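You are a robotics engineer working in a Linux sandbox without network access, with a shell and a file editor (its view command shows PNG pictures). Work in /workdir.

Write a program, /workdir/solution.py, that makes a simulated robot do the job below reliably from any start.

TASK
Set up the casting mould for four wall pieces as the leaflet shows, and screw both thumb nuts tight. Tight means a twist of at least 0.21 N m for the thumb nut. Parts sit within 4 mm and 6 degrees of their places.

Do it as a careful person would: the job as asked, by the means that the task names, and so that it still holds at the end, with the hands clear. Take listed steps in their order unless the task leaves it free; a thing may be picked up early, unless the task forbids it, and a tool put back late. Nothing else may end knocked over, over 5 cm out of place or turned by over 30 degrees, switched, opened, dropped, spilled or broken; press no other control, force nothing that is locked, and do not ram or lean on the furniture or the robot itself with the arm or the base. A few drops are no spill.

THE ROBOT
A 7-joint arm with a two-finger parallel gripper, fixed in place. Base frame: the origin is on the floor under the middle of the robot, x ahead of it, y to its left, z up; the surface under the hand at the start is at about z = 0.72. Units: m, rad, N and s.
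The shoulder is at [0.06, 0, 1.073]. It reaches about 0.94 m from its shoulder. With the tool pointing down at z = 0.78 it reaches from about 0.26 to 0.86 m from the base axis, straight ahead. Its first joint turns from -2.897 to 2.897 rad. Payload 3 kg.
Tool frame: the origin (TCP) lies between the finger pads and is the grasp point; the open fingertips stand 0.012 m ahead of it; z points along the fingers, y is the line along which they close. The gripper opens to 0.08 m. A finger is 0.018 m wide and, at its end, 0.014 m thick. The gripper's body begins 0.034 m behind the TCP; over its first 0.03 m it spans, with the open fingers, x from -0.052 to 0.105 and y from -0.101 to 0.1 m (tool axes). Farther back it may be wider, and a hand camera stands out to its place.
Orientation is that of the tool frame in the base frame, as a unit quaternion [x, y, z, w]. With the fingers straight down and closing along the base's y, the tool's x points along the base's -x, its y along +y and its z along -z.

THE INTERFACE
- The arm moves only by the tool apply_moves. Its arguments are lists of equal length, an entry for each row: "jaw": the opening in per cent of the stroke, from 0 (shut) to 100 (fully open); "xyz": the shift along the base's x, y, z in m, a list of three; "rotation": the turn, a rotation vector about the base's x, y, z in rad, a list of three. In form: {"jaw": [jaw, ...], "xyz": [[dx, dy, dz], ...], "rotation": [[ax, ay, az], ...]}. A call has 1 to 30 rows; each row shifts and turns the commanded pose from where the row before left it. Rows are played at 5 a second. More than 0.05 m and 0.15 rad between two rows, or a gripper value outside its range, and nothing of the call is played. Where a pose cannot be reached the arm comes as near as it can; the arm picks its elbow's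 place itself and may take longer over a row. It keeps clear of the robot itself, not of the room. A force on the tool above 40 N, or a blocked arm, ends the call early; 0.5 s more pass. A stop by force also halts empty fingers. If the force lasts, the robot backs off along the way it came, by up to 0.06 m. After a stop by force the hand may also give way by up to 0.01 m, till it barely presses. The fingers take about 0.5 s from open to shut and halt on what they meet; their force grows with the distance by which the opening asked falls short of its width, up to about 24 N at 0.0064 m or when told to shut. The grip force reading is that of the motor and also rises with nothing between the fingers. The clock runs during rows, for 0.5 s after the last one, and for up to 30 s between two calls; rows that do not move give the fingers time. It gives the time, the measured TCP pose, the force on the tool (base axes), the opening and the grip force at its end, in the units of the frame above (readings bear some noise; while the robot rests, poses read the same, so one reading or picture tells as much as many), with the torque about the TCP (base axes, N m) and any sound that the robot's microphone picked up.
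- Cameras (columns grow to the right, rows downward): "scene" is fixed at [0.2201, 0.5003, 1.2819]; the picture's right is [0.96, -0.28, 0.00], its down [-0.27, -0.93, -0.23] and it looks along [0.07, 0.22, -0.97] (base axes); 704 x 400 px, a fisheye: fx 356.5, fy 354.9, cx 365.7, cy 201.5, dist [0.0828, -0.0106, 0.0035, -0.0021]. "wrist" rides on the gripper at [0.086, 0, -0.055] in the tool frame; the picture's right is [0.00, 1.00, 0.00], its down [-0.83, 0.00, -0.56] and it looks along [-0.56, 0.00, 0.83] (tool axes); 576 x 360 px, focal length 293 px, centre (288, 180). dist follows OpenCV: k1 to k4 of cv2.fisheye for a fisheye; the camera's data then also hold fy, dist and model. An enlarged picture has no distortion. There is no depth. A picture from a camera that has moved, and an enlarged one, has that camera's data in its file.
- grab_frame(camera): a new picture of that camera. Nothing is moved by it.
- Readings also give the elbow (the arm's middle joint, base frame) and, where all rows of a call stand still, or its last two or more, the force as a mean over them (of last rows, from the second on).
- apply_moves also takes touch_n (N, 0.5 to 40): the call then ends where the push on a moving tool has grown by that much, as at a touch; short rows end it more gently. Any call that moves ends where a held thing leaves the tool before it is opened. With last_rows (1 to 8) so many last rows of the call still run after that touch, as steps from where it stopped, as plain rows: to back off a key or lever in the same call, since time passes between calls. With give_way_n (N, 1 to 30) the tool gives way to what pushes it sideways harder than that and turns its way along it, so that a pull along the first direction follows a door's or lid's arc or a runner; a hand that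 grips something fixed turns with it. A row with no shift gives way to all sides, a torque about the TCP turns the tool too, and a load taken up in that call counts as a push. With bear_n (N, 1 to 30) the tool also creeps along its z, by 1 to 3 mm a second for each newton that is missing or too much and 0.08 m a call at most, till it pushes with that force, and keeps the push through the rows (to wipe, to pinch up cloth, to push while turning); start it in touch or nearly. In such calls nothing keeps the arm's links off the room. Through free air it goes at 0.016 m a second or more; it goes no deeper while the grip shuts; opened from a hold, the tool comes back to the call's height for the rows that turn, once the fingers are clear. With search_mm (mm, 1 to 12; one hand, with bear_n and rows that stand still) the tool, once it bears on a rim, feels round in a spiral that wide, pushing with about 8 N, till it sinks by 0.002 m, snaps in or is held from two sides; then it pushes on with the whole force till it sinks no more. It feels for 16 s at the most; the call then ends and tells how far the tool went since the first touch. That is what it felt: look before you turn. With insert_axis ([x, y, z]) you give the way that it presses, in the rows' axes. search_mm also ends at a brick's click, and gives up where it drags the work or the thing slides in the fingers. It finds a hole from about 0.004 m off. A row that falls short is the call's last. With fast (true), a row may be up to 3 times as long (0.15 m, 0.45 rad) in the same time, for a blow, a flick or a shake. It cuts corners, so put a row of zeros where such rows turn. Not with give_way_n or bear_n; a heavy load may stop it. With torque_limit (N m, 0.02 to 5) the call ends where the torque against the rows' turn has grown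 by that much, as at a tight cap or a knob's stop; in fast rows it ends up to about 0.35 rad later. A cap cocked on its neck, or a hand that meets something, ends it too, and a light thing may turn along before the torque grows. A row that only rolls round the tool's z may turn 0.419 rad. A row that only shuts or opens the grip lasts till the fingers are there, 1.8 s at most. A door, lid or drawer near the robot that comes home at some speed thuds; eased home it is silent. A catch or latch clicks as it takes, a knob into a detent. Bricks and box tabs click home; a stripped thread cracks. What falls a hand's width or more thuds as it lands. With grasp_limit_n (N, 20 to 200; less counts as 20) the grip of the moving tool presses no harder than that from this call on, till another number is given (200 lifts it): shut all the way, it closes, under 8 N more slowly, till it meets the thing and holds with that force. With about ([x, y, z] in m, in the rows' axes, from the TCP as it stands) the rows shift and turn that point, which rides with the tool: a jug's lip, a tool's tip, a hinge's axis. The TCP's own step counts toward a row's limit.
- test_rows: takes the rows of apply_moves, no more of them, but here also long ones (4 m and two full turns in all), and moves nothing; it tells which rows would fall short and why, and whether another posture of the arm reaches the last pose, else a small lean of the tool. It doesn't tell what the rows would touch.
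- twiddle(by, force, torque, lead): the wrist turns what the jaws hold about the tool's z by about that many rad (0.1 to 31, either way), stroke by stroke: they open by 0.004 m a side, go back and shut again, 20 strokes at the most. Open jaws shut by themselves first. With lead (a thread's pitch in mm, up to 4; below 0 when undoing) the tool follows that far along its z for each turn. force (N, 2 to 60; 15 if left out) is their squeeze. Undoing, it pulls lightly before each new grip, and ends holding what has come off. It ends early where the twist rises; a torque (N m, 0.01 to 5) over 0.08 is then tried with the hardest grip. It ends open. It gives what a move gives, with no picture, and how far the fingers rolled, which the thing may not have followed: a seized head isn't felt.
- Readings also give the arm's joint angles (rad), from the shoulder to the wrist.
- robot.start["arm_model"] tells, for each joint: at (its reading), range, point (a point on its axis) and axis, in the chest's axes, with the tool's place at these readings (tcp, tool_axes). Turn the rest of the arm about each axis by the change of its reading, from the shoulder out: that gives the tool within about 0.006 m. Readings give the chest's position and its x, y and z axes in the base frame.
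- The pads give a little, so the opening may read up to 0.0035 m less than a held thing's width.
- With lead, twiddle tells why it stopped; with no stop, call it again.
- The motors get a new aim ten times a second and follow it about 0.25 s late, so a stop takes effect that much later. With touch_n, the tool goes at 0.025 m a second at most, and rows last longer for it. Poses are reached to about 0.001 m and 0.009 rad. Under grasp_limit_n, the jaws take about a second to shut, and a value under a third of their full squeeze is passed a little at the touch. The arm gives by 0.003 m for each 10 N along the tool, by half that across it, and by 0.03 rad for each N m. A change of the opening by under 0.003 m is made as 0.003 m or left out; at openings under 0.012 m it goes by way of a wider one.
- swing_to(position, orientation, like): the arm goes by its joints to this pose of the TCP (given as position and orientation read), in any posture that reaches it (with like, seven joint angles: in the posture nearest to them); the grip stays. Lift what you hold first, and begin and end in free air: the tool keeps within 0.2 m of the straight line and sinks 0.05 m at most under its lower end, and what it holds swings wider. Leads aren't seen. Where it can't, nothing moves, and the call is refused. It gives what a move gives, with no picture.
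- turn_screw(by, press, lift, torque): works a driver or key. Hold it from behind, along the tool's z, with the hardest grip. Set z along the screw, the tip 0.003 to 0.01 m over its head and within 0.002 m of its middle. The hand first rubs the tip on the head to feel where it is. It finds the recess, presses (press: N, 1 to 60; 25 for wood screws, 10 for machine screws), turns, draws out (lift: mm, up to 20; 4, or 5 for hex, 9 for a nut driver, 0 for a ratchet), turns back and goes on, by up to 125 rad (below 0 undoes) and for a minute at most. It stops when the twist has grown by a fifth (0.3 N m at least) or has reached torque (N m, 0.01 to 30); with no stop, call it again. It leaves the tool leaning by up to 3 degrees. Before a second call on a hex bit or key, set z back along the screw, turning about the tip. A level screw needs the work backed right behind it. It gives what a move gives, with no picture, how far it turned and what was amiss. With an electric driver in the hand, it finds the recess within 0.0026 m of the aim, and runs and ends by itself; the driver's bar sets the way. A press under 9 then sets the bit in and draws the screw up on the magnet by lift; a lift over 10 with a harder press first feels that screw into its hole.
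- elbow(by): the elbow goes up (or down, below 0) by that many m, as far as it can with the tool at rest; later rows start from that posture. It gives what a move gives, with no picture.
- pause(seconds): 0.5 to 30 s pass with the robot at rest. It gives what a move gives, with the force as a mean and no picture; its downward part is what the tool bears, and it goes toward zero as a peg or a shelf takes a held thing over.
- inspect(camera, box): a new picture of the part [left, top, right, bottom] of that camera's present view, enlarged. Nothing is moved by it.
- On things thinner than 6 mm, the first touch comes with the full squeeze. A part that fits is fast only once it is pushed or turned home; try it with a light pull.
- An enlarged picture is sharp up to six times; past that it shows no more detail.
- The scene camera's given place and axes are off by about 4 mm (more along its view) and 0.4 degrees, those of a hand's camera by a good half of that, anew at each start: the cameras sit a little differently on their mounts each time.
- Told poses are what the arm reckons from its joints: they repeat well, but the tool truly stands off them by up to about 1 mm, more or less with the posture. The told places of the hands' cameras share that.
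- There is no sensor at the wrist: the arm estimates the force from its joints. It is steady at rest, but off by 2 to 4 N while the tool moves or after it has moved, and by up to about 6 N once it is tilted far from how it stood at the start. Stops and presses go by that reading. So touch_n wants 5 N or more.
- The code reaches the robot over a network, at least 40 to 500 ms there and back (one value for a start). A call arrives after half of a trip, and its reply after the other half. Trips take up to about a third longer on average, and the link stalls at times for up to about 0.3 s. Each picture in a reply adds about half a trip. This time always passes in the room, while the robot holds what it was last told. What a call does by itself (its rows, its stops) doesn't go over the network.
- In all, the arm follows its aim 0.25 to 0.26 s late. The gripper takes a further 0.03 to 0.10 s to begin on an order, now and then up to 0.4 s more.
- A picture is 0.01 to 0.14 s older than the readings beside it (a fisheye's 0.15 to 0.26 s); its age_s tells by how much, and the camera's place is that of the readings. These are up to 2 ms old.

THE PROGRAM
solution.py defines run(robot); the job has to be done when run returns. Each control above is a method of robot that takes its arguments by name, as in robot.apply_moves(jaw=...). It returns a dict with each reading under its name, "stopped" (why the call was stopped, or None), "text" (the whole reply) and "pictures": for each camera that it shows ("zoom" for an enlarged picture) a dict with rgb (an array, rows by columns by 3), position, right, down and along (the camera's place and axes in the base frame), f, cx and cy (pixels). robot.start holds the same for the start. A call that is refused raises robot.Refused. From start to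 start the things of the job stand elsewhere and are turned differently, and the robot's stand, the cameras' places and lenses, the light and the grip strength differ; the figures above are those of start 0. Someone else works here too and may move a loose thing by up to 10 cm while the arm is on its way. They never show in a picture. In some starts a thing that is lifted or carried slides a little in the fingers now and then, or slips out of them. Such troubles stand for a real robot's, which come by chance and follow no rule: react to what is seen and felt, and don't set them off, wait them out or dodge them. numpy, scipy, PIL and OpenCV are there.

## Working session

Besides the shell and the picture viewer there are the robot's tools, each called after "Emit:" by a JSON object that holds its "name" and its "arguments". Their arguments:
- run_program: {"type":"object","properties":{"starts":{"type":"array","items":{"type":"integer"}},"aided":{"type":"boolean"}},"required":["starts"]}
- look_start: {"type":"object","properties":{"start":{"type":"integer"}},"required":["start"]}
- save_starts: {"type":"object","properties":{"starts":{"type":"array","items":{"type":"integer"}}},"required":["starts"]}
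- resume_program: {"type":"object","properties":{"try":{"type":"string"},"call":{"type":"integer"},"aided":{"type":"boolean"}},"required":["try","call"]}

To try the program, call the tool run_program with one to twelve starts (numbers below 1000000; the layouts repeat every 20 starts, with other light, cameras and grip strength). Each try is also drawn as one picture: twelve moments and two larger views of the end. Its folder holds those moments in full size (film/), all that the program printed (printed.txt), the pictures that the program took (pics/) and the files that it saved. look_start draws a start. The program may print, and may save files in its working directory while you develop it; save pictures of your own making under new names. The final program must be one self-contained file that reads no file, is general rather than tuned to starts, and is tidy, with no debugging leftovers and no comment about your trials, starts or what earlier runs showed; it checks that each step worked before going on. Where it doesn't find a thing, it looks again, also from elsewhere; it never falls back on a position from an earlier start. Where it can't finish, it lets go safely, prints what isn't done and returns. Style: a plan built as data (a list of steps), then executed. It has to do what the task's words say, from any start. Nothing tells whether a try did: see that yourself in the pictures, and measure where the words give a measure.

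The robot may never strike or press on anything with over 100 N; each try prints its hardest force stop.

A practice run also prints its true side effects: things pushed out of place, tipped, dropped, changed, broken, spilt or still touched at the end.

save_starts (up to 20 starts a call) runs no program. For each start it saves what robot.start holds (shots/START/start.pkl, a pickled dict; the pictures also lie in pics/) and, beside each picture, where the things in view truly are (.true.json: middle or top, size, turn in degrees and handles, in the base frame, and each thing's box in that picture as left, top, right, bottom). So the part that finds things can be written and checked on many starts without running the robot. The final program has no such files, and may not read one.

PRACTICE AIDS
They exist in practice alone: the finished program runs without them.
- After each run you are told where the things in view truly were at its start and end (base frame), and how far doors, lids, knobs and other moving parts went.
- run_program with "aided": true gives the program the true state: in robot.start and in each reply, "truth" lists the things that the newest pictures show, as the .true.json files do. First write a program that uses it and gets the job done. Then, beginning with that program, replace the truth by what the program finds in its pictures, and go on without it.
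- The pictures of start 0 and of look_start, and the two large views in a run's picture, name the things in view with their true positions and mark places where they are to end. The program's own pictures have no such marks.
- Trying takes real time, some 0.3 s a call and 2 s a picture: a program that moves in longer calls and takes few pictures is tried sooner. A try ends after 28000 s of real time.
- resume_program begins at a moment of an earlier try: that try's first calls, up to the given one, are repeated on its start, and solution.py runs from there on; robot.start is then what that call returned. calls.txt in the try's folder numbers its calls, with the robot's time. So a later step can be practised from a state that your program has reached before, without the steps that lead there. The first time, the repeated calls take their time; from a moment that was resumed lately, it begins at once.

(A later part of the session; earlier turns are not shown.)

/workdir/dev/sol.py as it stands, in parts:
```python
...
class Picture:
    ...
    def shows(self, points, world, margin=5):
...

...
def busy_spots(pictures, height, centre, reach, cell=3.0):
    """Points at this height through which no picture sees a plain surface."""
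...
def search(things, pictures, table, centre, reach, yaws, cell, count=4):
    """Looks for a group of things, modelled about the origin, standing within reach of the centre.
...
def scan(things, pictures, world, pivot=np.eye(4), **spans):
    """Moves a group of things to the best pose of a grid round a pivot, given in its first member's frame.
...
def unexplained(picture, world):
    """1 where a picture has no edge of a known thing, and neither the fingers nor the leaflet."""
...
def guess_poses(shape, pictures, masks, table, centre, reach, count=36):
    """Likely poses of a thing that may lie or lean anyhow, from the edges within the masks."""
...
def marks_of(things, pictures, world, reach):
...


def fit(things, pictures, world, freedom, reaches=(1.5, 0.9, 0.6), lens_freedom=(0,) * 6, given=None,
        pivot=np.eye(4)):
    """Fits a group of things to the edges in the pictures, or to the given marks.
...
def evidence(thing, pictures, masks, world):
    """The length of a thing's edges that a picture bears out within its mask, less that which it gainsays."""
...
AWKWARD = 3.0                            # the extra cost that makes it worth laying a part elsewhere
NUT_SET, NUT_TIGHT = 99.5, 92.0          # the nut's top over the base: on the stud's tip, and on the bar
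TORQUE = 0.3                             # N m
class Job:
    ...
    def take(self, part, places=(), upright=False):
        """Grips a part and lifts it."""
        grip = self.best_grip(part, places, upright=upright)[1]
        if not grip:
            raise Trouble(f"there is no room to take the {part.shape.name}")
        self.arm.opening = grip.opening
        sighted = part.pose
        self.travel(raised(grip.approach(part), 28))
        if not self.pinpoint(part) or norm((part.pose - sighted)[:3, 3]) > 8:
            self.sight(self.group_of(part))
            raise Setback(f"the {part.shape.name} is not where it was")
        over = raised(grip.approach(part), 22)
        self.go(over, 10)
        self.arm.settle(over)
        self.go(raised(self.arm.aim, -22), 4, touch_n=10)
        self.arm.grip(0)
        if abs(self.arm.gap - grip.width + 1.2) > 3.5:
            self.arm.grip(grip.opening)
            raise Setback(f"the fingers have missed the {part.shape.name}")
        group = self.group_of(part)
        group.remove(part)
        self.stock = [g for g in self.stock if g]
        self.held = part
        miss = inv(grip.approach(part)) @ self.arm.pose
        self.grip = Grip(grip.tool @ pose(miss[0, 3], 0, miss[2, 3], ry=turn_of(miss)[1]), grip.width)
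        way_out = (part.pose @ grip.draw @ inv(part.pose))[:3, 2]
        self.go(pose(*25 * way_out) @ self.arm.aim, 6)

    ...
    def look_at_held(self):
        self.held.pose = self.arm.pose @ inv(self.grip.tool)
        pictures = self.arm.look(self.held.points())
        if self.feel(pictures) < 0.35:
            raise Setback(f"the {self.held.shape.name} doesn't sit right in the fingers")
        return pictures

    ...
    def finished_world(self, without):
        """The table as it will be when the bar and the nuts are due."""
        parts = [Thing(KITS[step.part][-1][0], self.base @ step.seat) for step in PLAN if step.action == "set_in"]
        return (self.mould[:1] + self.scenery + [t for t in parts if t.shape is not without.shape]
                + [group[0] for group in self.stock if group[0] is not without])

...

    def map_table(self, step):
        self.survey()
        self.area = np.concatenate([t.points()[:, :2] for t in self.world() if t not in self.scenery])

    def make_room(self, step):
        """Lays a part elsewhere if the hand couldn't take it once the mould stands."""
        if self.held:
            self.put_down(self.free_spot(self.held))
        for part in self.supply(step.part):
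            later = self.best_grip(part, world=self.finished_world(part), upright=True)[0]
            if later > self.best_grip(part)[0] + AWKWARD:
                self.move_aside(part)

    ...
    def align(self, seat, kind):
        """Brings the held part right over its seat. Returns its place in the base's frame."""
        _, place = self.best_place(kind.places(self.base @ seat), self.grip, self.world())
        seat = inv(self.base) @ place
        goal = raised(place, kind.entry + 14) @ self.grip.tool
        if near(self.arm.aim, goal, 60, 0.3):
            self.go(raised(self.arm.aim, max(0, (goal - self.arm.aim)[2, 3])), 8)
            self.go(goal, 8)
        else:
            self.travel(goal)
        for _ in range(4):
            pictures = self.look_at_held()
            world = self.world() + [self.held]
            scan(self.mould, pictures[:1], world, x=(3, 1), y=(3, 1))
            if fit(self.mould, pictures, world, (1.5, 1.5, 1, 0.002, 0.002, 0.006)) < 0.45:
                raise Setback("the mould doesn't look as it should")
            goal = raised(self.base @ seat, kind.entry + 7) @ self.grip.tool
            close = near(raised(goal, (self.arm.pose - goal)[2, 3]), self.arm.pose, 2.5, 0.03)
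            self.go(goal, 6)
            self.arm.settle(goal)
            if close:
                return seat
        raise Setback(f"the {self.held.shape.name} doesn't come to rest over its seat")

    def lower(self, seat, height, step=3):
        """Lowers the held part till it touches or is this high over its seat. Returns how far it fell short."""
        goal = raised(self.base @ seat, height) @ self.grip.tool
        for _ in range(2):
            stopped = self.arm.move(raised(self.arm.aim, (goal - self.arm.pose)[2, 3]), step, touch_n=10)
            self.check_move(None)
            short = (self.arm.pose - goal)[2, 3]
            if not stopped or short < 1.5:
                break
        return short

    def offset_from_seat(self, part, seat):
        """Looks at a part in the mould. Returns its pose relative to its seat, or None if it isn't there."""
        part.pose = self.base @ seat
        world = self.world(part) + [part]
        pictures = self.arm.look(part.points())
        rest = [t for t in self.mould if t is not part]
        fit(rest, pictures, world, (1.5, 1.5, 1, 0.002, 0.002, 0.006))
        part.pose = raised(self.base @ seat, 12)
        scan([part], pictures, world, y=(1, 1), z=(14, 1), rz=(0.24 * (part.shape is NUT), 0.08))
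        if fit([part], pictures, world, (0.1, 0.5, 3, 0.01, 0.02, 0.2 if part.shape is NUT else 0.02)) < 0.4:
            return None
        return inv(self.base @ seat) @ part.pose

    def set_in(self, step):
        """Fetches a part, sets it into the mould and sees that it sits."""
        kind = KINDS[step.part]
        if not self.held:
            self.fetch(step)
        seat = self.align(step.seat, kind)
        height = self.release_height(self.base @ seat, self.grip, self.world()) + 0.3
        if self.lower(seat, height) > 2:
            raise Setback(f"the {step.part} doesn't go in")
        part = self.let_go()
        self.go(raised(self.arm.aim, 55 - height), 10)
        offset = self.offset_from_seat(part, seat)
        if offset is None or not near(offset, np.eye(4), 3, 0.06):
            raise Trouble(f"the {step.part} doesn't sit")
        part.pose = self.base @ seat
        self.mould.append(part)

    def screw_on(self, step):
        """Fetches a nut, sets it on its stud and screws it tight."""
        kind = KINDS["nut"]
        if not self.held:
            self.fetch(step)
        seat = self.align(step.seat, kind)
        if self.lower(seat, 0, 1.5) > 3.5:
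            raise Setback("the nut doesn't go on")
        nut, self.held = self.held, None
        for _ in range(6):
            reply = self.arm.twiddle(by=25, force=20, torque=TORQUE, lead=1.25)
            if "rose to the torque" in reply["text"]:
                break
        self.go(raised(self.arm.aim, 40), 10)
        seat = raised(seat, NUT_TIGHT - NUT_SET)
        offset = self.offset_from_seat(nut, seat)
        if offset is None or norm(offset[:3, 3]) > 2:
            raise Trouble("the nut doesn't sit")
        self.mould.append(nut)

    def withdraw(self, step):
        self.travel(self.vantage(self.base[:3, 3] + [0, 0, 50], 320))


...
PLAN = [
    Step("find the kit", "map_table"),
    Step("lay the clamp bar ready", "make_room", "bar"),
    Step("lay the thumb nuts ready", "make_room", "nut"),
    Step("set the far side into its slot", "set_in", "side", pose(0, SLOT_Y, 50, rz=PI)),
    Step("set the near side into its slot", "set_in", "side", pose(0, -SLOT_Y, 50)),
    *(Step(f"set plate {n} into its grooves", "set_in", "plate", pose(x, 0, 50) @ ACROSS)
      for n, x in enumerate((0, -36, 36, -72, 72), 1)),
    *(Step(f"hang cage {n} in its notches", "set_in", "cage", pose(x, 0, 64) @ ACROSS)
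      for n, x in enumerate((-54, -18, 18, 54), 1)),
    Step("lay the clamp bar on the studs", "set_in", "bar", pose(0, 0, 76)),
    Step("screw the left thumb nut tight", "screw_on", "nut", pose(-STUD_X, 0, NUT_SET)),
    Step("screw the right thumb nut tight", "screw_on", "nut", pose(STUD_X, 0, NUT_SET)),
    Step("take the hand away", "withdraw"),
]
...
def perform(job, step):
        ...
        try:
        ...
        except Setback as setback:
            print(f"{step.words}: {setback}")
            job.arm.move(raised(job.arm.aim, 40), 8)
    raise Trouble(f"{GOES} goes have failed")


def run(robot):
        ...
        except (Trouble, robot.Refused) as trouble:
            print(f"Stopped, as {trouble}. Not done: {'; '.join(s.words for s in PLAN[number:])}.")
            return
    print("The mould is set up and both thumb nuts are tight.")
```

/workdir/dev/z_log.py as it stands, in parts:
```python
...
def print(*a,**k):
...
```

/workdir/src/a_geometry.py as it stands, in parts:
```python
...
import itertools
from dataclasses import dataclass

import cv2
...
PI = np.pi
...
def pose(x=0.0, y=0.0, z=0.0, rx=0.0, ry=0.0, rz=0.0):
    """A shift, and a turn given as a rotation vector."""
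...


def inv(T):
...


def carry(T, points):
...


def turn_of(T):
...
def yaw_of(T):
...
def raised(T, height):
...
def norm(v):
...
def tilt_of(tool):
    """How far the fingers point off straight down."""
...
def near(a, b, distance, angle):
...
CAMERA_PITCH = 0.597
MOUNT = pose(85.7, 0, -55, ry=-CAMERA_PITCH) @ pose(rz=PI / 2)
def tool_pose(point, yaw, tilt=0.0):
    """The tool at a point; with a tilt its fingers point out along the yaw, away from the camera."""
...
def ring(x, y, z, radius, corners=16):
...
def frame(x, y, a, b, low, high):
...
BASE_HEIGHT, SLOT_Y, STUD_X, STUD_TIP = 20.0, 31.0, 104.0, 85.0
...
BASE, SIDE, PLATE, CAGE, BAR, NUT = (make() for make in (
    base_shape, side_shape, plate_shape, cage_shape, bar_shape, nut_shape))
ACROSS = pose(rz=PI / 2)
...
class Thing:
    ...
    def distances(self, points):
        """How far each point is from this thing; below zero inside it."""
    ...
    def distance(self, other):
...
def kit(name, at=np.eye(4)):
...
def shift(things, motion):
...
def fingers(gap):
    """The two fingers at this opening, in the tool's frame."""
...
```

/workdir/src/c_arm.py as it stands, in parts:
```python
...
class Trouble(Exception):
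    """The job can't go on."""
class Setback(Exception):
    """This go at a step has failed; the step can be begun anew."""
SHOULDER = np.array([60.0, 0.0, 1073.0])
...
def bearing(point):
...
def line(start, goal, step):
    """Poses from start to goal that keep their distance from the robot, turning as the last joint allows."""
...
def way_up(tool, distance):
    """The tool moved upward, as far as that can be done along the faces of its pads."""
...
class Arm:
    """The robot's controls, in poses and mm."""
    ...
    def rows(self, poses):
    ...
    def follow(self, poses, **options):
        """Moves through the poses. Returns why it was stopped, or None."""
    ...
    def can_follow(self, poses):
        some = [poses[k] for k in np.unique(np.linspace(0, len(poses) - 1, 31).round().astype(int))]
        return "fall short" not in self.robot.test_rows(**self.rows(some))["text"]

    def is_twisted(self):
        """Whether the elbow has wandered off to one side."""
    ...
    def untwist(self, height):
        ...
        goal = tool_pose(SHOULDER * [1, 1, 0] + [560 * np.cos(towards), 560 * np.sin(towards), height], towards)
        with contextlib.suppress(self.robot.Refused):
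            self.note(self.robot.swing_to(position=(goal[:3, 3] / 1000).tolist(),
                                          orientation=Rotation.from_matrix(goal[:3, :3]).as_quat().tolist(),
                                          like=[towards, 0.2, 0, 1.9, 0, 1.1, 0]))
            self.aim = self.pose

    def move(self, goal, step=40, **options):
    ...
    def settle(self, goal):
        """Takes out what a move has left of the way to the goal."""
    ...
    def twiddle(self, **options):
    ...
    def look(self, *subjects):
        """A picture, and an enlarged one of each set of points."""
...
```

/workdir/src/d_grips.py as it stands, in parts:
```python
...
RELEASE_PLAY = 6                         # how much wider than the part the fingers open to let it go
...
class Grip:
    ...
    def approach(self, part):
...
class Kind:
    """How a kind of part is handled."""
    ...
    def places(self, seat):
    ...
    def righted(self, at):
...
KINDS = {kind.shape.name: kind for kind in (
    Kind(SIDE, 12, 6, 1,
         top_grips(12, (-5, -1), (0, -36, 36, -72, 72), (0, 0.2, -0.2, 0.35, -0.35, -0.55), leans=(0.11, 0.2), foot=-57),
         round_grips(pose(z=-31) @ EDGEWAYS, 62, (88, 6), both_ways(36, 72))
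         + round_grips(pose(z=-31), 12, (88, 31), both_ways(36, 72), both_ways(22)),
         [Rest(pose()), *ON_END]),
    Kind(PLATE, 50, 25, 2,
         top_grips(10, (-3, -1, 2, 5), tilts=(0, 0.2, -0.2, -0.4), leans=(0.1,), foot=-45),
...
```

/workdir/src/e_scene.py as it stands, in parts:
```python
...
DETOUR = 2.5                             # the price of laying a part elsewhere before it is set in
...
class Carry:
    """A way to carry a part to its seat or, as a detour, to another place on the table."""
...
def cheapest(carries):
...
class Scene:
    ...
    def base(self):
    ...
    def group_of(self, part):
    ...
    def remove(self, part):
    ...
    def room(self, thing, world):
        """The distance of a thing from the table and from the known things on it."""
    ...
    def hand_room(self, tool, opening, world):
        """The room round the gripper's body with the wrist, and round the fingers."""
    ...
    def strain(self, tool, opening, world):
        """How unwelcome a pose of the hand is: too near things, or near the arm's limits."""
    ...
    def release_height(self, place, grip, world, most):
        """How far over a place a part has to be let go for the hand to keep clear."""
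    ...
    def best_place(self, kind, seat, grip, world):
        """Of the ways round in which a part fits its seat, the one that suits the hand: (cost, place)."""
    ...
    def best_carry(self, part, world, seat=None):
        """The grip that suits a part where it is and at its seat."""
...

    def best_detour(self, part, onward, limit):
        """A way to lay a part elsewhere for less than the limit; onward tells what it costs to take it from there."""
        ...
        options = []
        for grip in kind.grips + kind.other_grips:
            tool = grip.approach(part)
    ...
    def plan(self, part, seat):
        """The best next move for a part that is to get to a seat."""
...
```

```bash
cd /workdir; rm src/d_job.py
cat > src/f_scout.py <<'EOF'


# ---------------------------------------------------------------- getting about and finding things

SURE, LIKELY = 1.5, 0.8                  # the credit with which a part counts as found, and as worth a closer look


class Scout(Scene):
    """Moves the hand over the table and keeps track of what is on it."""

    def __init__(self, robot):
        super().__init__()
        self.arm = Arm(robot)
        self.held = self.grip = None     # the part in the fingers, and how it is held
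        self.hints = []                  # where the part that was last gone for has been, or was to go
        self.lost = None                 # that part, while it isn't known where it lies
        self.target = None               # the pose that the hand is making for
        self.rounds = itertools.cycle([(-1.2, 0, 1.2), (2.2, 0.6, -0.6)])

    # ---- moving

    def balk(self, why):
        if self.target is not None:
            self.shunned.append((self.target, 4))
        raise Setback(why)

    def mislay(self, part, why):
        self.remove(part)
        self.held, self.lost = None, part
        raise Setback(f"the {part.shape.name} {why}")

    def check_move(self, stopped=None):
        if self.held:
            self.held.pose = self.arm.pose @ inv(self.grip.tool)
            if self.arm.gap < 5:
                self.mislay(self.held, "has slipped out")
        if stopped:
            self.balk(f"a move was stopped ({stopped})")

    def go(self, goal, step=40, **options):
        self.check_move(self.arm.move(goal, step, **options))

    def rise(self, height):
        """Takes the hand straight up, if it is not yet this high over the table."""
        if self.arm.aim[2, 3] < self.table + height - 5:
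            self.go(raised(self.arm.aim, self.table + height - self.arm.aim[2, 3]), 25)

    def untwist(self):
        if self.arm.is_twisted() and not self.held:
            with contextlib.suppress(Setback):
                self.rise(330)
            if self.arm.pose[2, 3] > self.table + 220:
                self.arm.untwist(self.table + 330)

    def clearance(self, tool):
        """The room that the hand and its load have at a pose of the tool."""
        world = self.world()
        load = [self.room(Thing(self.held.shape, tool @ inv(self.grip.tool)), world)] if self.held else []
        return min(*self.hand_room(tool, self.arm.opening, world), *load)

    def route(self, start, goal):
        """The poses up and across at the lowest clear height, and those down to the goal."""
        for height in self.table + np.array([190, 240, 290, 350]):
            a, b = (raised(T, max(0, height - T[2, 3])) for T in (start, goal))
            across = line(a, b, 40)
            if all(self.clearance(T) > 12 for T in across):
                break
        return line(start, a, 25) + across, line(b, goal, 15)[1:]

    def travel(self, goal):
        """Goes to a pose by way of free air, and by touch once things are near."""
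        self.untwist()
        over, down = self.route(self.arm.aim, goal)
        free = list(itertools.takewhile(lambda T: self.clearance(T) > 22, down))
        self.check_move(self.arm.follow(over + over[-1:] + free))
        if len(free) < len(down):
            self.go(goal, 5, touch_n=12)

    # ---- looking

    def vantage(self, point, distance, turns=(0, 0.7, -0.7), tilts=(-0.2, 0.1, -0.5, 0.4)):
        """A pose from which the camera has the point in the middle of its free view; first choices come first."""
        options = []
        for (i, turn), (j, tilt) in itertools.product(enumerate(turns), enumerate(tilts)):
            tool = tool_pose((0, 0, 0), bearing(point) + turn, tilt)
            tool[:3, 3] = point - carry(tool @ MOUNT, [0, -0.06 * distance, distance])
            options.append((min(self.strain(tool, 80, self.world()), 1000) + 0.4 * (i + j), tool))
        return min(options, key=lambda option: option[0])[1]

    def view(self, tool, *subjects):
        """Pictures with open fingers from a pose, or from as near to it as the arm gets."""
        self.target = None
        with contextlib.suppress(Setback):
            self.rise(190)
            self.arm.opening = 80
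            self.travel(tool)
        return self.arm.look(*subjects)

    def overview(self, towards, radius, pitch=0.3):
        tool = tool_pose((0, 0, 0), towards, pitch - CAMERA_PITCH)
        eye = [SHOULDER[0] + radius * np.cos(towards), radius * np.sin(towards), self.table + 510]
        tool[:3, 3] = eye - (tool @ MOUNT)[:3, 3]
        return self.view(tool)[0]

    def sweep(self, shifted=0.0):
        """Pictures of the whole work area, from a zigzag of places."""
        bearings = bearing(self.base[:3, 3]) + shifted + np.linspace(-0.95, 0.95, 10)
        if bearing(self.arm.aim[:3, 3]) > bearings.mean():
            bearings = bearings[::-1]
        return [self.overview(b, *((300, 0.37), (510, 0.2))[k % 2]) for k, b in enumerate(bearings)]

    # ---- the first look round

    def find_base(self):
        self.rise(380)
        first = 0.6 * bearing(self.arm.aim[:3, 3])
        for radius in (380, 520):
            for towards in sorted(np.radians(np.arange(-90, 91, 30)), key=lambda b: abs(b - first)):
                picture = self.overview(towards, radius)
                score, at = search(kit("base"), [picture], self.table, picture.told[:3, 3], 560,
                                   np.arange(0, PI, 0.035), 2.5)[0]
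                if score > 0.68 and 300 < norm(at[:2, 3]) < 900:
                    self.mould = kit("base", at if at[:2, 1] @ at[:2, 3] > 0 else at @ pose(rz=PI))
                    return
        raise Trouble("the mould's base is not in sight")

    def calibrate(self, views):
        """Finds the base's pose and the error of the camera's mount from views of the base."""
        marks = []
        for pictures in views:
            copy = [Thing(BASE, self.base)]
            if pictures[0].shows(copy[0].points(), []).mean() > 0.7:
                scan(copy, pictures[:1], copy, x=(20, 2), y=(20, 2), z=(9, 3), rz=(0.03, 0.015))
                if fit(copy, pictures, copy, (3, 3, 3, 0.01, 0.01, 0.02), (2.5, 1.5, 1, 0.6)) > 0.6:
                    marks += marks_of(copy, pictures, copy, 0.6)
        score = fit(self.mould, [p for pictures in views for p in pictures], self.mould, (10, 10, 2, 0, 0, 0.1),
                    (20, 8, 3, 1), (4, 4, 5, 0.008, 0.008, 0.008), marks)
        if score < 0.65:
            raise Setback("the views of the base don't agree")
        self.table = self.base[2, 3] - BASE_HEIGHT

    def survey(self):
        """Finds the base, calibrates the camera on it, and maps the table."""
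        self.stock, self.scenery = [], []
        self.find_base()
        points = self.mould[0].points()
        halves = [points[BASE.points[:, 0] < 0], points[BASE.points[:, 0] > 0]]
        views = [self.view(self.vantage(self.base[:3, 3] + [0, 0, 20], 270, [turn], [tilt]), *halves)
                 for turn, tilt in ((-1.25, -0.5), (-1.25, 0), (0, 0), (1.25, 0), (1.25, -0.5))]
        pictures = self.sweep()
        self.calibrate(views + [[p] for p in pictures])
        self.find_leaflet(pictures)
        for name in ("plate", "cage", "side", "bar", "nut", "nut"):
            group = self.discover(kit(name), pictures) or self.discover(kit(name), self.sweep(0.1))
            if not group:
                raise Setback(f"a {name} is not in sight")
            self.stock.append(group)
        self.find_clutter(pictures)

    def find_leaflet(self, pictures):
        score, at = search(kit("leaflet")[:1], pictures, self.table, carry(self.base, [0, 220, 0]), 220,
                           yaw_of(self.base) + np.arange(-0.5, 0.5, 0.01), 2.5)[0]
        if score > 0.6:
            self.scenery = kit("leaflet", at)
            scan(self.scenery, pictures, [], x=(60, 3), y=(3, 3))
            fit(self.scenery, pictures, [], (10, 3, 0, 0, 0, 0.02), (5, 3))

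    def find_clutter(self, pictures):
        spots = busy_spots(pictures, self.table + 40, self.base[:3, 3], 700)
        for thing in self.world():
            spots = spots[thing.distances(spots) > 48]
        self.clutter = np.concatenate([spots + [0, 0, up] for up in (10, 30, 50)])
        self.area = np.concatenate([t.points()[:, :2] for t in self.world() if t not in self.scenery])

    def discover(self, model, pictures, centre=None, reach=600, yaws=np.arange(0, PI, 0.035)):
        """Looks for a group, modelled about the origin, at places that nothing else has. Returns it or None."""
        small = model[0].shape is NUT
        centre = self.base[:3, 3] if centre is None else centre
        world, best, least = self.world(), None, 0.55
        for score, at in search(model, pictures, self.table, centre, reach, [0, PI / 12] if small else yaws,
                                1.5 if small or reach < 300 else 2.5, 8):
            group = [Thing(t.shape, at @ t.pose) for t in model]
            if score < (0.55 if small else 0.22) or any(group[0].distance(t) < -2 for t in world):
                continue
            borne = fit(group, pictures, world + group, (4, 4, 0, 0, 0, 0.05), (4, 2.5, 1.5))
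            if borne > least:
                best, least = group, borne + 0.08
        return best

    # ---- finding things again

    def pinpoint(self, part):
        """Measures a part from just over it. Tells whether it is there."""
        group, world = self.group_of(part), self.world()
        pictures, before = self.arm.look(part.points()), [t.pose for t in group]
        level = inv(before[0]) @ pose(*before[0][:3, 3], rz=np.arctan2(*before[0][1::-1, 0]))
        scan(group, pictures[:1], world, level, x=(21 if part.shape is BAR else 6, 1.5), y=(6, 1.5), rz=(0.04, 0.02))
        fit(group, pictures, world, (3, 3, 0.7, 0, 0, 0.1), pivot=level)
        if fit([part], pictures, world, (1, 1, 0.5, 0.01, 0.005, 0.01), (1.2, 0.8, 0.6)) > 0.4:
            return True
        for thing, at in zip(group, before):
            thing.pose = at
        return False

    def relocate(self, group, pictures, reach):
        """Finds a holder with its parts again, wherever it has got to within reach."""
        foot = pose(*group[0].pose[:2, 3], self.table, rz=yaw_of(group[0].pose))
        self.stock.remove(group)
        found = self.discover([Thing(t.shape, inv(foot) @ t.pose) for t in group], pictures, foot[:3, 3], reach,
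                              np.arange(-PI, PI, 0.035))
        self.stock.append(group)
        if found:
            shift(group, found[0].pose @ inv(group[0].pose))
        return bool(found)

    def sight(self, group):
        """Looks where a holder stands now: from close by, then from farther off, then everywhere."""
        middle = np.r_[group[0].pose[:2, 3], group[-1].pose[2, 3]]
        if not (self.relocate(group, self.view(self.vantage(middle, 330)), 130)
                or self.relocate(group, [self.view(self.vantage(middle, 420, [t]))[0] for t in (-0.8, 0.8)], 250)
                or self.relocate(group, self.sweep(), 600)):
            raise Setback(f"the {group[0].shape.name} is not in sight")

    def recognise(self, shape, pictures, centre, reach, hints):
        """Looks for a part that may lie anyhow. Returns its credit, and the part."""
        world, guesses = self.world(), list(hints)
        masks = [unexplained(picture, world) for picture in pictures]
        if shape is NUT:
            found = [(score, at @ rest) for rest in (pose(z=16), pose(rx=PI)) for up in range(0, 92, 7)
                     for score, at in search([Thing(NUT, rest)], pictures, self.table + up, centre, reach,
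                                             [0, PI / 12], 1.5, 3)]
            guesses += [at for _, at in sorted(found, key=lambda option: -option[0])[:30]]
        else:
            guesses += guess_poses(shape, pictures, masks, self.table, centre, reach)
        best = 0.0, None
        for part in (Thing(shape, guess) for guess in guesses):
            fit([part], pictures, world + [part], (4, 4, 4, 0.1, 0.1, 0.1), (3, 2, 1.2, 0.8))
            gap = min(self.room(part, world), *(t.distances(part.points()).min() for t in world))
            rests = np.clip(1.12 - 0.08 * abs(gap), 0, 1)
            best = max(best, (rests * evidence(part, pictures, masks, world) / shape.radius, part),
                       key=lambda option: option[0])
        return best

    def hunt(self, lost):
        """Finds a part again: round its last place, then round whatever looks like it farther off."""
        shape, hints = lost.shape, [lost.pose, *self.hints]
        centre = np.r_[lost.middle()[:2], self.table + 30]
        disc = np.array(ring(0, 0, 0, shape.radius + 30))[:, 0]
        for attempt in range(6):
            views = [self.view(self.vantage(centre, 310, [turn, 0.6 * turn]), centre + disc)
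                     for turn in next(self.rounds)]
            credit, part = self.recognise(shape, [v[-1] for v in views], centre, 150, hints)
            if credit > SURE and norm((part.middle() - centre)[:2]) < 40:
                return part
            if credit < SURE:
                wide, reach = (self.sweep(0.05 * attempt), 600) if attempt % 2 else ([v[0] for v in views], 280)
                credit, part = self.recognise(shape, wide, centre, reach, hints)
            if credit > LIKELY:
                centre, hints = part.middle(), hints + [part.pose]
        raise Trouble(f"the {shape.name} can't be found")

    def recover(self):
        """Sees to it that every part's place is known."""
        self.check_move()
        if self.lost:
            part = self.hunt(self.lost)
            part.pose = KINDS[part.shape.name].righted(part.pose)
            self.stock.append([part])
            self.lost = None
EOF
cat > src/g_job.py <<'EOF'


# ---------------------------------------------------------------- the job

NUT_SET, NUT_TIGHT = 99.5, 92.0          # the nut's top over the base: on the stud's tip, and on the bar
TORQUE = 0.3                             # N m
NUDGES = [(0, 0), (0, 0), (1, 0), (-1, 0), (0, 0.8), (0, -0.8)]   # of the aim, go by go, for a part that jams


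class Job(Scout):
    """Carries the parts; the methods that take a step are the plan's actions."""

    def __init__(self, robot):
        super().__init__(robot)
        self.errand = Carry()            # what is being done with the held part
        self.fumbles = 0                 # how many goes have failed since it was taken

    # ---- choosing

    def next_carry(self, name, seat):
        """The best move for the next part of a kind; parts that lie about come first."""
        supply, best = self.supply(name), Carry()
        for parts in ([p for p in supply if len(self.group_of(p)) == 1], supply):
            if best.cost > 30:
                direct = cheapest(self.best_carry(p, self.world(p), seat) for p in parts)
                best = cheapest([best, *(self.plan(p, seat) for p in ([direct.part] if direct.part else parts))])
        return best

    def checked(self, choose):
        """The first carry that a chooser gives and that the arm can really make."""
        self.untwist()
        for _ in range(8):
            errand = choose()
            if not errand.part or errand.cost > 50:
                break
            stops = [errand.grip.approach(errand.part), errand.place @ errand.grip.tool][bool(self.held):]
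            poses = [self.arm.aim]
            for stop in stops:
                poses += sum(self.route(poses[-1], stop), [])
                if not self.arm.can_follow(poses):
                    self.shunned.append((stop, 50))
                    break
            else:
                break
        return errand

    def finished_world(self, without):
        """The table as it will be when the bar and the nuts are due."""
        parts = [Thing(KINDS[step.part].shape, self.base @ step.seat) for step in PLAN if step.action == "set_in"]
        return (self.mould[:1] + self.scenery + [t for t in parts if t.shape is not without.shape]
                + [group[0] for group in self.stock if group[0] is not without])

    # ---- taking and putting down

    def seize(self, errand):
        """Closes the fingers on a part."""
        part, grip, name = errand.part, errand.grip, errand.part.shape.name
        group, sighted = self.group_of(part), part.pose
        self.hints, self.target = [part.pose, errand.place], grip.approach(part)
        self.arm.opening = grip.opening
        self.travel(way_up(self.target, 28))
        if not self.pinpoint(part):
            if len(group) > 1:
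                self.sight(group)
            if near(part.pose, sighted, 4, 0.05):
                self.mislay(part, "is not where it was")
        if not near(part.pose, sighted, 8, 0.2):
            raise Setback(f"the {name} has moved")
        over = way_up(grip.approach(part), 22)
        self.go(over, 10)
        self.arm.settle(over)
        if self.arm.move(way_up(self.arm.aim, -22), 4, touch_n=10) and not near(self.arm.pose, grip.approach(part), 2, 1):
            self.shunned.append((self.target, 4))
            self.mislay(part, "can't be reached as it was seen")
        self.arm.grip(0)
        if self.arm.gap < 5 or abs(self.arm.gap - grip.width + 1.2) > 3.5 and not grip.vague:
            self.arm.grip(grip.opening)
            self.shunned.append((self.target, 4))
            self.mislay(part, "was missed by the fingers")
        self.remove(part)
        miss = inv(grip.approach(part)) @ self.arm.pose
        self.held, self.errand, self.fumbles = part, errand, 0
        self.grip = Grip(grip.tool @ pose(miss[0, 3], 0, miss[2, 3], ry=turn_of(miss)[1]),
                         grip.width, grip.width + RELEASE_PLAY, vague=grip.vague)

    def take(self, errand):
        self.seize(errand)
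        self.go(way_up(self.arm.aim, 25), 6)

    def feel(self, pictures):
        """Measures how the held part sits in the fingers. Tells whether it could."""
        part, tool, pivot = self.held, pictures[0].tool, self.grip.tool
        found = []
        for spans in (dict(y=(1, 0.5)), dict(x=(6, 1), y=(0.7, 0.7), z=(6, 1), ry=(0.12, 0.02)),
                      dict(x=(18, 2), z=(14, 2), ry=(0.6, 0.04))):
            part.pose = tool @ inv(pivot)
            scan([part], pictures, [part], pivot, **spans)
            score = fit([part], pictures, [part], (3, 1, 3, 0.005, 0.08, 0.01), pivot=pivot)
            found.append((score - 0.02 * len(found), part.pose))
        score, part.pose = max(found, key=lambda option: option[0])
        if score > 0.35:
            self.grip = replace(self.grip, tool=inv(part.pose) @ tool)
        return score > 0.35

    def let_go(self):
        part, self.held = self.held, None
        part.pose = self.arm.pose @ inv(self.grip.tool)
        self.arm.grip(self.grip.opening)
        return part

    def retreat(self, part, distance):
        """Draws the opened fingers off a part."""
        if self.arm.move(way_up(self.arm.aim, distance), 10):
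            self.mislay(part, "may have been brushed by the hand")

    def put_down(self):
        """Lays the held part on the table, as its errand says."""
        place, rest = self.errand.place, self.errand.rest
        self.target = place @ self.grip.tool
        self.travel(raised(self.target, 75))
        known = not self.grip.vague and self.feel(self.arm.look(self.held.points()))
        goal = raised(place, self.release_height(place, self.grip, self.world(), 12) + 0.5) @ self.grip.tool
        self.go(raised(goal, 35), 8, touch_n=12)
        self.arm.move(goal, 3, touch_n=10)
        self.check_move()
        short = (self.arm.pose - goal)[2, 3] > 3
        if short and known and self.fumbles < len(NUDGES) + 2:
            self.balk(f"the {self.held.shape.name} doesn't get down to the table")
        part = self.let_go()
        self.hints = [place]
        self.retreat(part, 60)
        if short or rest.topples or not known:
            self.mislay(part, "has to be looked at again")
        part.pose = KINDS[part.shape.name].righted(place)
        self.stock.append([part])

    def lay_aside(self, onward):
        """Puts the held part down wherever its grip allows; onward tells what it costs to take it from there."""
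        self.errand = self.checked(lambda: self.best_detour(self.held, onward, np.inf, [self.grip]))
        if not self.errand.part:
            raise Trouble(f"there is no room to put the {self.held.shape.name} down")
        self.put_down()

    def fetch(self, step):
        """Ends with a part in the fingers, held so that it can be set in."""
        seat = self.base @ step.seat
        if self.held and (self.errand.rest or self.fumbles >= len(NUDGES)):
            self.lay_aside(lambda part: self.best_carry(part, self.world(), seat).cost)
        for _ in range(4):
            if self.held:
                return
            errand = self.checked(lambda: self.next_carry(step.part, seat))
            if not errand.part:
                raise Trouble(f"there is no way to take a {step.part} to its seat")
            self.take(errand)
            if errand.rest:
                self.put_down()
        if not self.held:
            raise Setback(f"the {step.part} doesn't come to lie handily")

    # ---- setting in

    def align(self, step):
        """Brings the held part right over its seat. Returns its place in the base's frame."""
        kind = KINDS[step.part]
        cost, place = self.best_place(kind, self.base @ step.seat, self.grip, self.world())
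        if cost == np.inf:
            self.refuse("can't be set in as it is held")
        seat, self.target = inv(self.base) @ place, place @ self.grip.tool
        goal = raised(self.target, kind.entry + 14)
        if near(self.arm.aim, goal, 60, 0.3):
            self.go(raised(self.arm.aim, max(0, (goal - self.arm.aim)[2, 3])), 8)
            self.go(goal, 8)
        else:
            self.travel(goal)
        for _ in range(4):
            pictures, world = self.arm.look(self.held.points()), self.world() + [self.held]
            if not self.feel(pictures):
                raise Setback(f"the {step.part} doesn't look right in the fingers")
            scan(self.mould, pictures[:1], world, x=(3, 1), y=(3, 1))
            if fit(self.mould, pictures, world, (1.5, 1.5, 1, 0.002, 0.002, 0.006)) < 0.45:
                raise Setback("the mould doesn't look as it should")
            if self.best_place(kind, self.base @ step.seat, self.grip, self.world())[0] == np.inf:
                self.refuse("has turned too far in the fingers")
            goal = self.base @ pose(*NUDGES[self.fumbles], kind.entry + 7) @ seat @ self.grip.tool
            close = near(raised(goal, (self.arm.pose - goal)[2, 3]), self.arm.pose, 2.5, 0.03)
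            self.go(goal, 6)
            self.arm.settle(goal)
            if close:
                return seat
        raise Setback(f"the {step.part} doesn't come to rest over its seat")

    def refuse(self, why):
        """Has the held part laid aside and taken anew."""
        self.fumbles = len(NUDGES)
        raise Setback(f"the {self.held.shape.name} {why}")

    def lower(self, seat, height, step):
        """Lowers the held part till it touches or is this high over its seat. Returns how far it fell short."""
        goal = raised(self.base @ seat, height) @ self.grip.tool
        for _ in range(2):
            stopped = self.arm.move(raised(self.arm.aim, (goal - self.arm.pose)[2, 3]), step, touch_n=10)
            self.check_move()
            short = (self.arm.pose - goal)[2, 3]
            if not stopped or short < 1.5:
                break
        return short

    def offset_from_seat(self, part, seat):
        """Looks at a part in the mould. Returns its pose relative to its seat, or None if it isn't there."""
        part.pose = self.base @ seat
        world = self.world() + [part]
        pictures = self.arm.look(part.points())
        fit(self.mould, pictures, world, (1.5, 1.5, 1, 0.002, 0.002, 0.006))
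        part.pose = raised(self.base @ seat, 12)
        scan([part], pictures, world, y=(1, 1), z=(14, 1), rz=(0.24 * (part.shape is NUT), 0.08))
        if fit([part], pictures, world, (0.1, 0.5, 3, 0.01, 0.02, 0.2 if part.shape is NUT else 0.02)) < 0.4:
            return None
        return inv(self.base @ seat) @ part.pose

    def found_on(self, step, distance, angle):
        """A part of the supply that lies on the step's seat already, and its place in the base's frame."""
        for part, place in itertools.product(self.supply(step.part), KINDS[step.part].places(step.seat)):
            if near(part.pose, self.base @ place, distance, angle):
                return part, place
        return None, None

    def back_off(self):
        """Gets the hand clear after a go that has failed."""
        self.fumbles += 1
        if self.arm.aim[2, 3] < self.table + 220:
            self.arm.move(way_up(self.arm.aim, 40), 8)

    def give_up(self):
        """Leaves the hand empty and clear of everything."""
        for _ in range(4):
            try:
                self.back_off()
                self.check_move()
                if self.held:
                    self.lay_aside(lambda part: 0)
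                return self.rise(250)
            except (Setback, Trouble, self.arm.robot.Refused):
                self.fumbles += len(NUDGES)

    # ---- the plan's actions

    def map_table(self, step):
        self.survey()

    def make_room(self, step):
        """Lays a part elsewhere if the hand couldn't well take it once the mould stands."""
        def later(part, original):
            return self.best_carry(part, self.finished_world(original)).cost

        if self.held:
            self.lay_aside(functools.partial(later, original=self.held))
        for part in self.supply(step.part):
            onward = functools.partial(later, original=part)
            if onward(part) > DETOUR + 2:
                errand = self.checked(lambda: self.best_detour(part, onward, onward(part)))
                if errand.part:
                    self.take(errand)
                    self.put_down()

    def set_in(self, step):
        """Fetches a part, sets it into the mould and sees that it sits."""
        part, seat = self.found_on(step, 2.5, 0.05)
        if not part:
            self.fetch(step)
            seat = self.align(step)
            height = self.release_height(self.base @ seat, self.grip, self.world(), KINDS[step.part].slack) + 0.3
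            if self.lower(seat, height, 3) > 2:
                self.balk(f"the {step.part} doesn't go in")
            part = self.let_go()
            self.hints = [self.base @ seat]
            self.retreat(part, 55 - height)
            offset = self.offset_from_seat(part, seat)
            if offset is None or not near(offset, np.eye(4), 3, 0.06):
                self.mislay(part, "doesn't sit")
        self.remove(part)
        part.pose = self.base @ seat
        self.mould.append(part)

    def screw_on(self, step):
        """Fetches a nut, sets it on its stud and screws it tight."""
        nut, seat = self.found_on(step, 10, 0.3)
        if nut and norm((nut.pose - self.base @ seat)[:2, 3]) < 2.5:
            nut.pose = pose(*(self.base @ seat)[:2, 3], nut.pose[2, 3], rz=yaw_of(nut.pose))
            errand = self.best_carry(nut, self.world(nut), nut.pose)
            if not errand.part:
                raise Trouble("there is no way to take hold of the nut on its stud")
            self.seize(errand)
        else:
            self.fetch(step)
            seat = self.align(step)
            if norm(self.grip.tool[:2, 3]) > 2.5 or tilt_of(self.grip.tool) > 0.07:
                self.refuse("is not held straight")
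            if self.lower(seat, 0, 1.5) > 3.5:
                self.balk("the nut doesn't go on")
        nut, self.held = self.held, None
        self.hints = [self.base @ seat]
        tight = any("rose to the torque" in self.arm.twiddle(by=25, force=20, torque=TORQUE, lead=1.25)["text"]
                    for _ in range(6))
        self.retreat(nut, 40)
        offset = self.offset_from_seat(nut, raised(seat, NUT_TIGHT - NUT_SET))
        if not tight or offset is None or norm(offset[:3, 3]) > 2.5:
            self.mislay(nut, "doesn't sit tight on the bar")
        self.mould.append(nut)

    def withdraw(self, step):
        """Takes the hand away, and sees from there that the mould is whole."""
        whole = np.concatenate([part.points() for part in self.mould])
        pictures = self.view(self.vantage(self.base[:3, 3] + [0, 0, 50], 320), whole)
        if self.clearance(self.arm.pose) < 25:
            raise Setback("the hand is not clear")
        if fit(self.mould, pictures, self.world(), (1.5, 1.5, 1, 0.002, 0.002, 0.006)) < 0.45:
            raise Setback("the mould doesn't look as it should")


@dataclass(frozen=True, eq=False)
class Step:
    words: str
    action: str
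    part: str = ""
    seat: np.ndarray = None              # in the base's frame


PLAN = [
    Step("find the kit", "map_table"),
    Step("lay the clamp bar ready", "make_room", "bar"),
    Step("lay the thumb nuts ready", "make_room", "nut"),
    Step("set the far side into its slot", "set_in", "side", pose(0, SLOT_Y, 50, rz=PI)),
    Step("set the near side into its slot", "set_in", "side", pose(0, -SLOT_Y, 50)),
    *(Step(f"set plate {n} into its grooves", "set_in", "plate", pose(x, 0, 50) @ ACROSS)
      for n, x in enumerate((0, -36, 36, -72, 72), 1)),
    *(Step(f"hang cage {n} in its notches", "set_in", "cage", pose(x, 0, 64) @ ACROSS)
      for n, x in enumerate((-54, -18, 18, 54), 1)),
    Step("lay the clamp bar on the studs", "set_in", "bar", pose(0, 0, 76)),
    Step("screw the left thumb nut tight", "screw_on", "nut", pose(-STUD_X, 0, NUT_SET)),
    Step("screw the right thumb nut tight", "screw_on", "nut", pose(STUD_X, 0, NUT_SET)),
    Step("take the hand away", "withdraw"),
]
GOES = 16


def perform(job, step):
    job.shunned = []
    for _ in range(GOES):
        try:
            job.recover()
            return getattr(job, step.action)(step)
        except Setback as setback:
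            print(f"{step.words}: {setback}")
            job.back_off()
    raise Trouble(f"{GOES} goes have failed")


def run(robot):
    job = Job(robot)
    for number, step in enumerate(PLAN):
        try:
            perform(job, step)
        except (Trouble, robot.Refused) as trouble:
            job.give_up()
            print(f"Stopped, as {trouble}. Not done: {'; '.join(s.words for s in PLAN[number:])}.")
            return
    print("The mould is set up and both thumb nuts are tight.")
EOF
python - <<'EOF'
import re
p='/workdir/src/a_geometry.py'; s=open(p).read(); s=s.replace("from dataclasses import dataclass\n","from dataclasses import dataclass, replace\n"); open(p,'w').write(s)
p='/workdir/src/d_grips.py'; s=open(p).read(); s=s.replace("Kind(PLATE, 50, 25, 2,","Kind(PLATE, 50, 32, 2,"); open(p,'w').write(s)
p='/workdir/src/e_scene.py'; s=open(p).read()
s=s.replace("def best_detour(self, part, onward, limit):","def best_detour(self, part, onward, limit, grips=None):").replace("for grip in kind.grips + kind.other_grips:","for grip in grips or kind.grips + kind.other_grips:")
open(p,'w').write(s)
p='/workdir/src/c_arm.py'; s=open(p).read()
s=s.replace('''        return "fall short" not in self.robot.test_rows(**self.rows(some))["text"]
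''','''        with contextlib.suppress(self.robot.Refused):
            return "fall short" not in self.robot.test_rows(**self.rows(some))["text"]
        return True
''')
open(p,'w').write(s)
EOF
dev/build.sh; python -m pyflakes dev/sol.py; wc dev/sol.py; cd dev; time python -c "import sol"
```

```text
 1781 10603 85237 dev/sol.py
python3.13: No module named pyflakes
real	0m2.090s
user	0m1.980s
sys	0m0.126s
```

```bash
cd /workdir; grep -h -B2 'out of reach' runs/017_start16/log.txt runs/01[34]*/log.txt | cut -c1-420 | head -24; grep -h 'apply_moves' runs/01[3467]*/log.txt | sed 's/.*gap [0-9.-]* [0-9.-]* //' | sed 's/[0-9][0-9.]*/N/g' | sort | uniq -c | sort -rn | head -20
```

```text
[43]   free_spot 180.0 -0.0 -4.0 / 0.0 0.0 0.0 (3.0s)
[43]   best_grip nut 1.85 0.0 0.0 3.0 / 0.0 -11.5 0.0 draw 0 open 43 (2.7s)
[44]     apply_moves 26  t99.9 [0.5192, 0.4578, 0.9461] F [-1.4, -2.7, -0.9] T [0.11, -0.33, -0.03] gap 0.043 0.0 out of reach, approached as far as the arm can: row 14 (row 14: joint 1 at its end (1 is at the shoulder); short by 0.039 m and 0.052 rad)
[44] !! lay the thumb nuts ready: a move was stopped: the pose is out of reach
--
[45]   free_spot 180.0 -0.0 -4.0 / 0.0 0.0 0.0 (2.8s)
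[45]   best_grip nut 1.85 0.0 0.0 3.0 / 0.0 -11.5 0.0 draw 0 open 43 (2.8s)
[46]     apply_moves 14  t110.6 [0.5195, 0.4589, 0.9905] F [0.7, -1.2, 0.2] T [0.1, 0.04, 0.12] gap 0.043 0.1 out of reach, approached as far as the arm can: row 3 (row 3: joint 1 at its end (1 is at the shoulder); short by 0.036 m and 0.035 rad)
[46] !! lay the thumb nuts ready: a move was stopped: the pose is out of reach
--
[47]   free_spot 180.0 -0.0 -4.0 / 0.0 0.0 0.0 (3.0s)
[47]   best_grip nut 1.85 0.0 0.0 3.0 / 0.0 -11.5 0.0 draw 0 open 43 (2.9s)
[48]     apply_moves 14  t121.7 [0.5197, 0.4582, 1.0311] F [-0.5, -2.4, 0.5] T [0.2, -0.24, -0.11] gap 0.043 0.0 out of reach, approached as far as the arm can: row 3 (row 3: joint 1 at its end (1 is at the shoulder); short by 0.04 m and 0.052 rad)
[48] !! lay the thumb nuts ready: a move was stopped: the pose is out of reach
--
[49]   free_spot 180.0 -0.0 -4.0 / 0.0 0.0 0.0 (3.1s)
[49]   best_grip nut 1.85 0.0 0.0 3.0 / 0.0 -11.5 0.0 draw 0 open 43 (3.0s)
[50]     apply_moves 15  t133.2 [0.5211, 0.4576, 1.0723] F [-0.2, -2.1, -0.5] T [0.0, 0.02, -0.02] gap 0.043 0.1 out of reach, approached as far as the arm can: row 3 (row 3: joint 1 at its end (1 is at the shoulder); short by 0.028 m and 0.017 rad)
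[50] !! lay the thumb nuts ready: a move was stopped: the pose is out of reach
[51]     apply_moves 7  t134.8 [0.5221, 0.4565, 1.0924] F [0.5, -1.6, -1.2] T [0.02, 0.05, -0.14] gap 0.043 0.0 out of reach, approached as far as the arm can: row 4 (row 4: joint 1 at its end (1 is at the shoulder); short by 0.006 m and 0.0 rad)
--
[51]   free_spot 180.0 -0.0 -4.0 / 0.0 0.0 0.0 (3.3s)
[51]   best_grip nut 1.85 0.0 0.0 3.0 / 0.0 -11.5 0.0 draw 0 open 43 (3.0s)
[52]     apply_moves 15  t144.1 [0.5219, 0.4566, 1.091] F [0.1, -1.8, 0.0] T [0.03, 0.03, -0.14] gap 0.043 0.1 out of reach, approached as far as the arm can: row 3 (row 3: joint 1 at its end (1 is at the shoulder); short by 0.031 m and 0.017 rad)
   4611 
     51 stopped in row N: the force on the tool changed by as much as was asked; the commanded pose now lies on the row's line, as far along as the tool got
      9 out of reach, approached as far as the arm can: row N (row N: the arm is stretched; short by N m and N rad)
      9 out of reach, approached as far as the arm can: row N (row N: joint N at its end (N is at the shoulder); short by N m and N rad)
      7 stops so far: N, the hardest at N N
      6 stops so far: N, the hardest at N N | stopped in row N: the force on the tool passed its limit at N N (the readings are from after the stop); the commanded pose is now the measured one
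      3 stopped in row N: the held thing left the tool; the commanded pose is now the measured one
      1 out of reach, approached as far as the arm can: row N (row N: the arm would meet the robot's body; short by N m and N rad)
```

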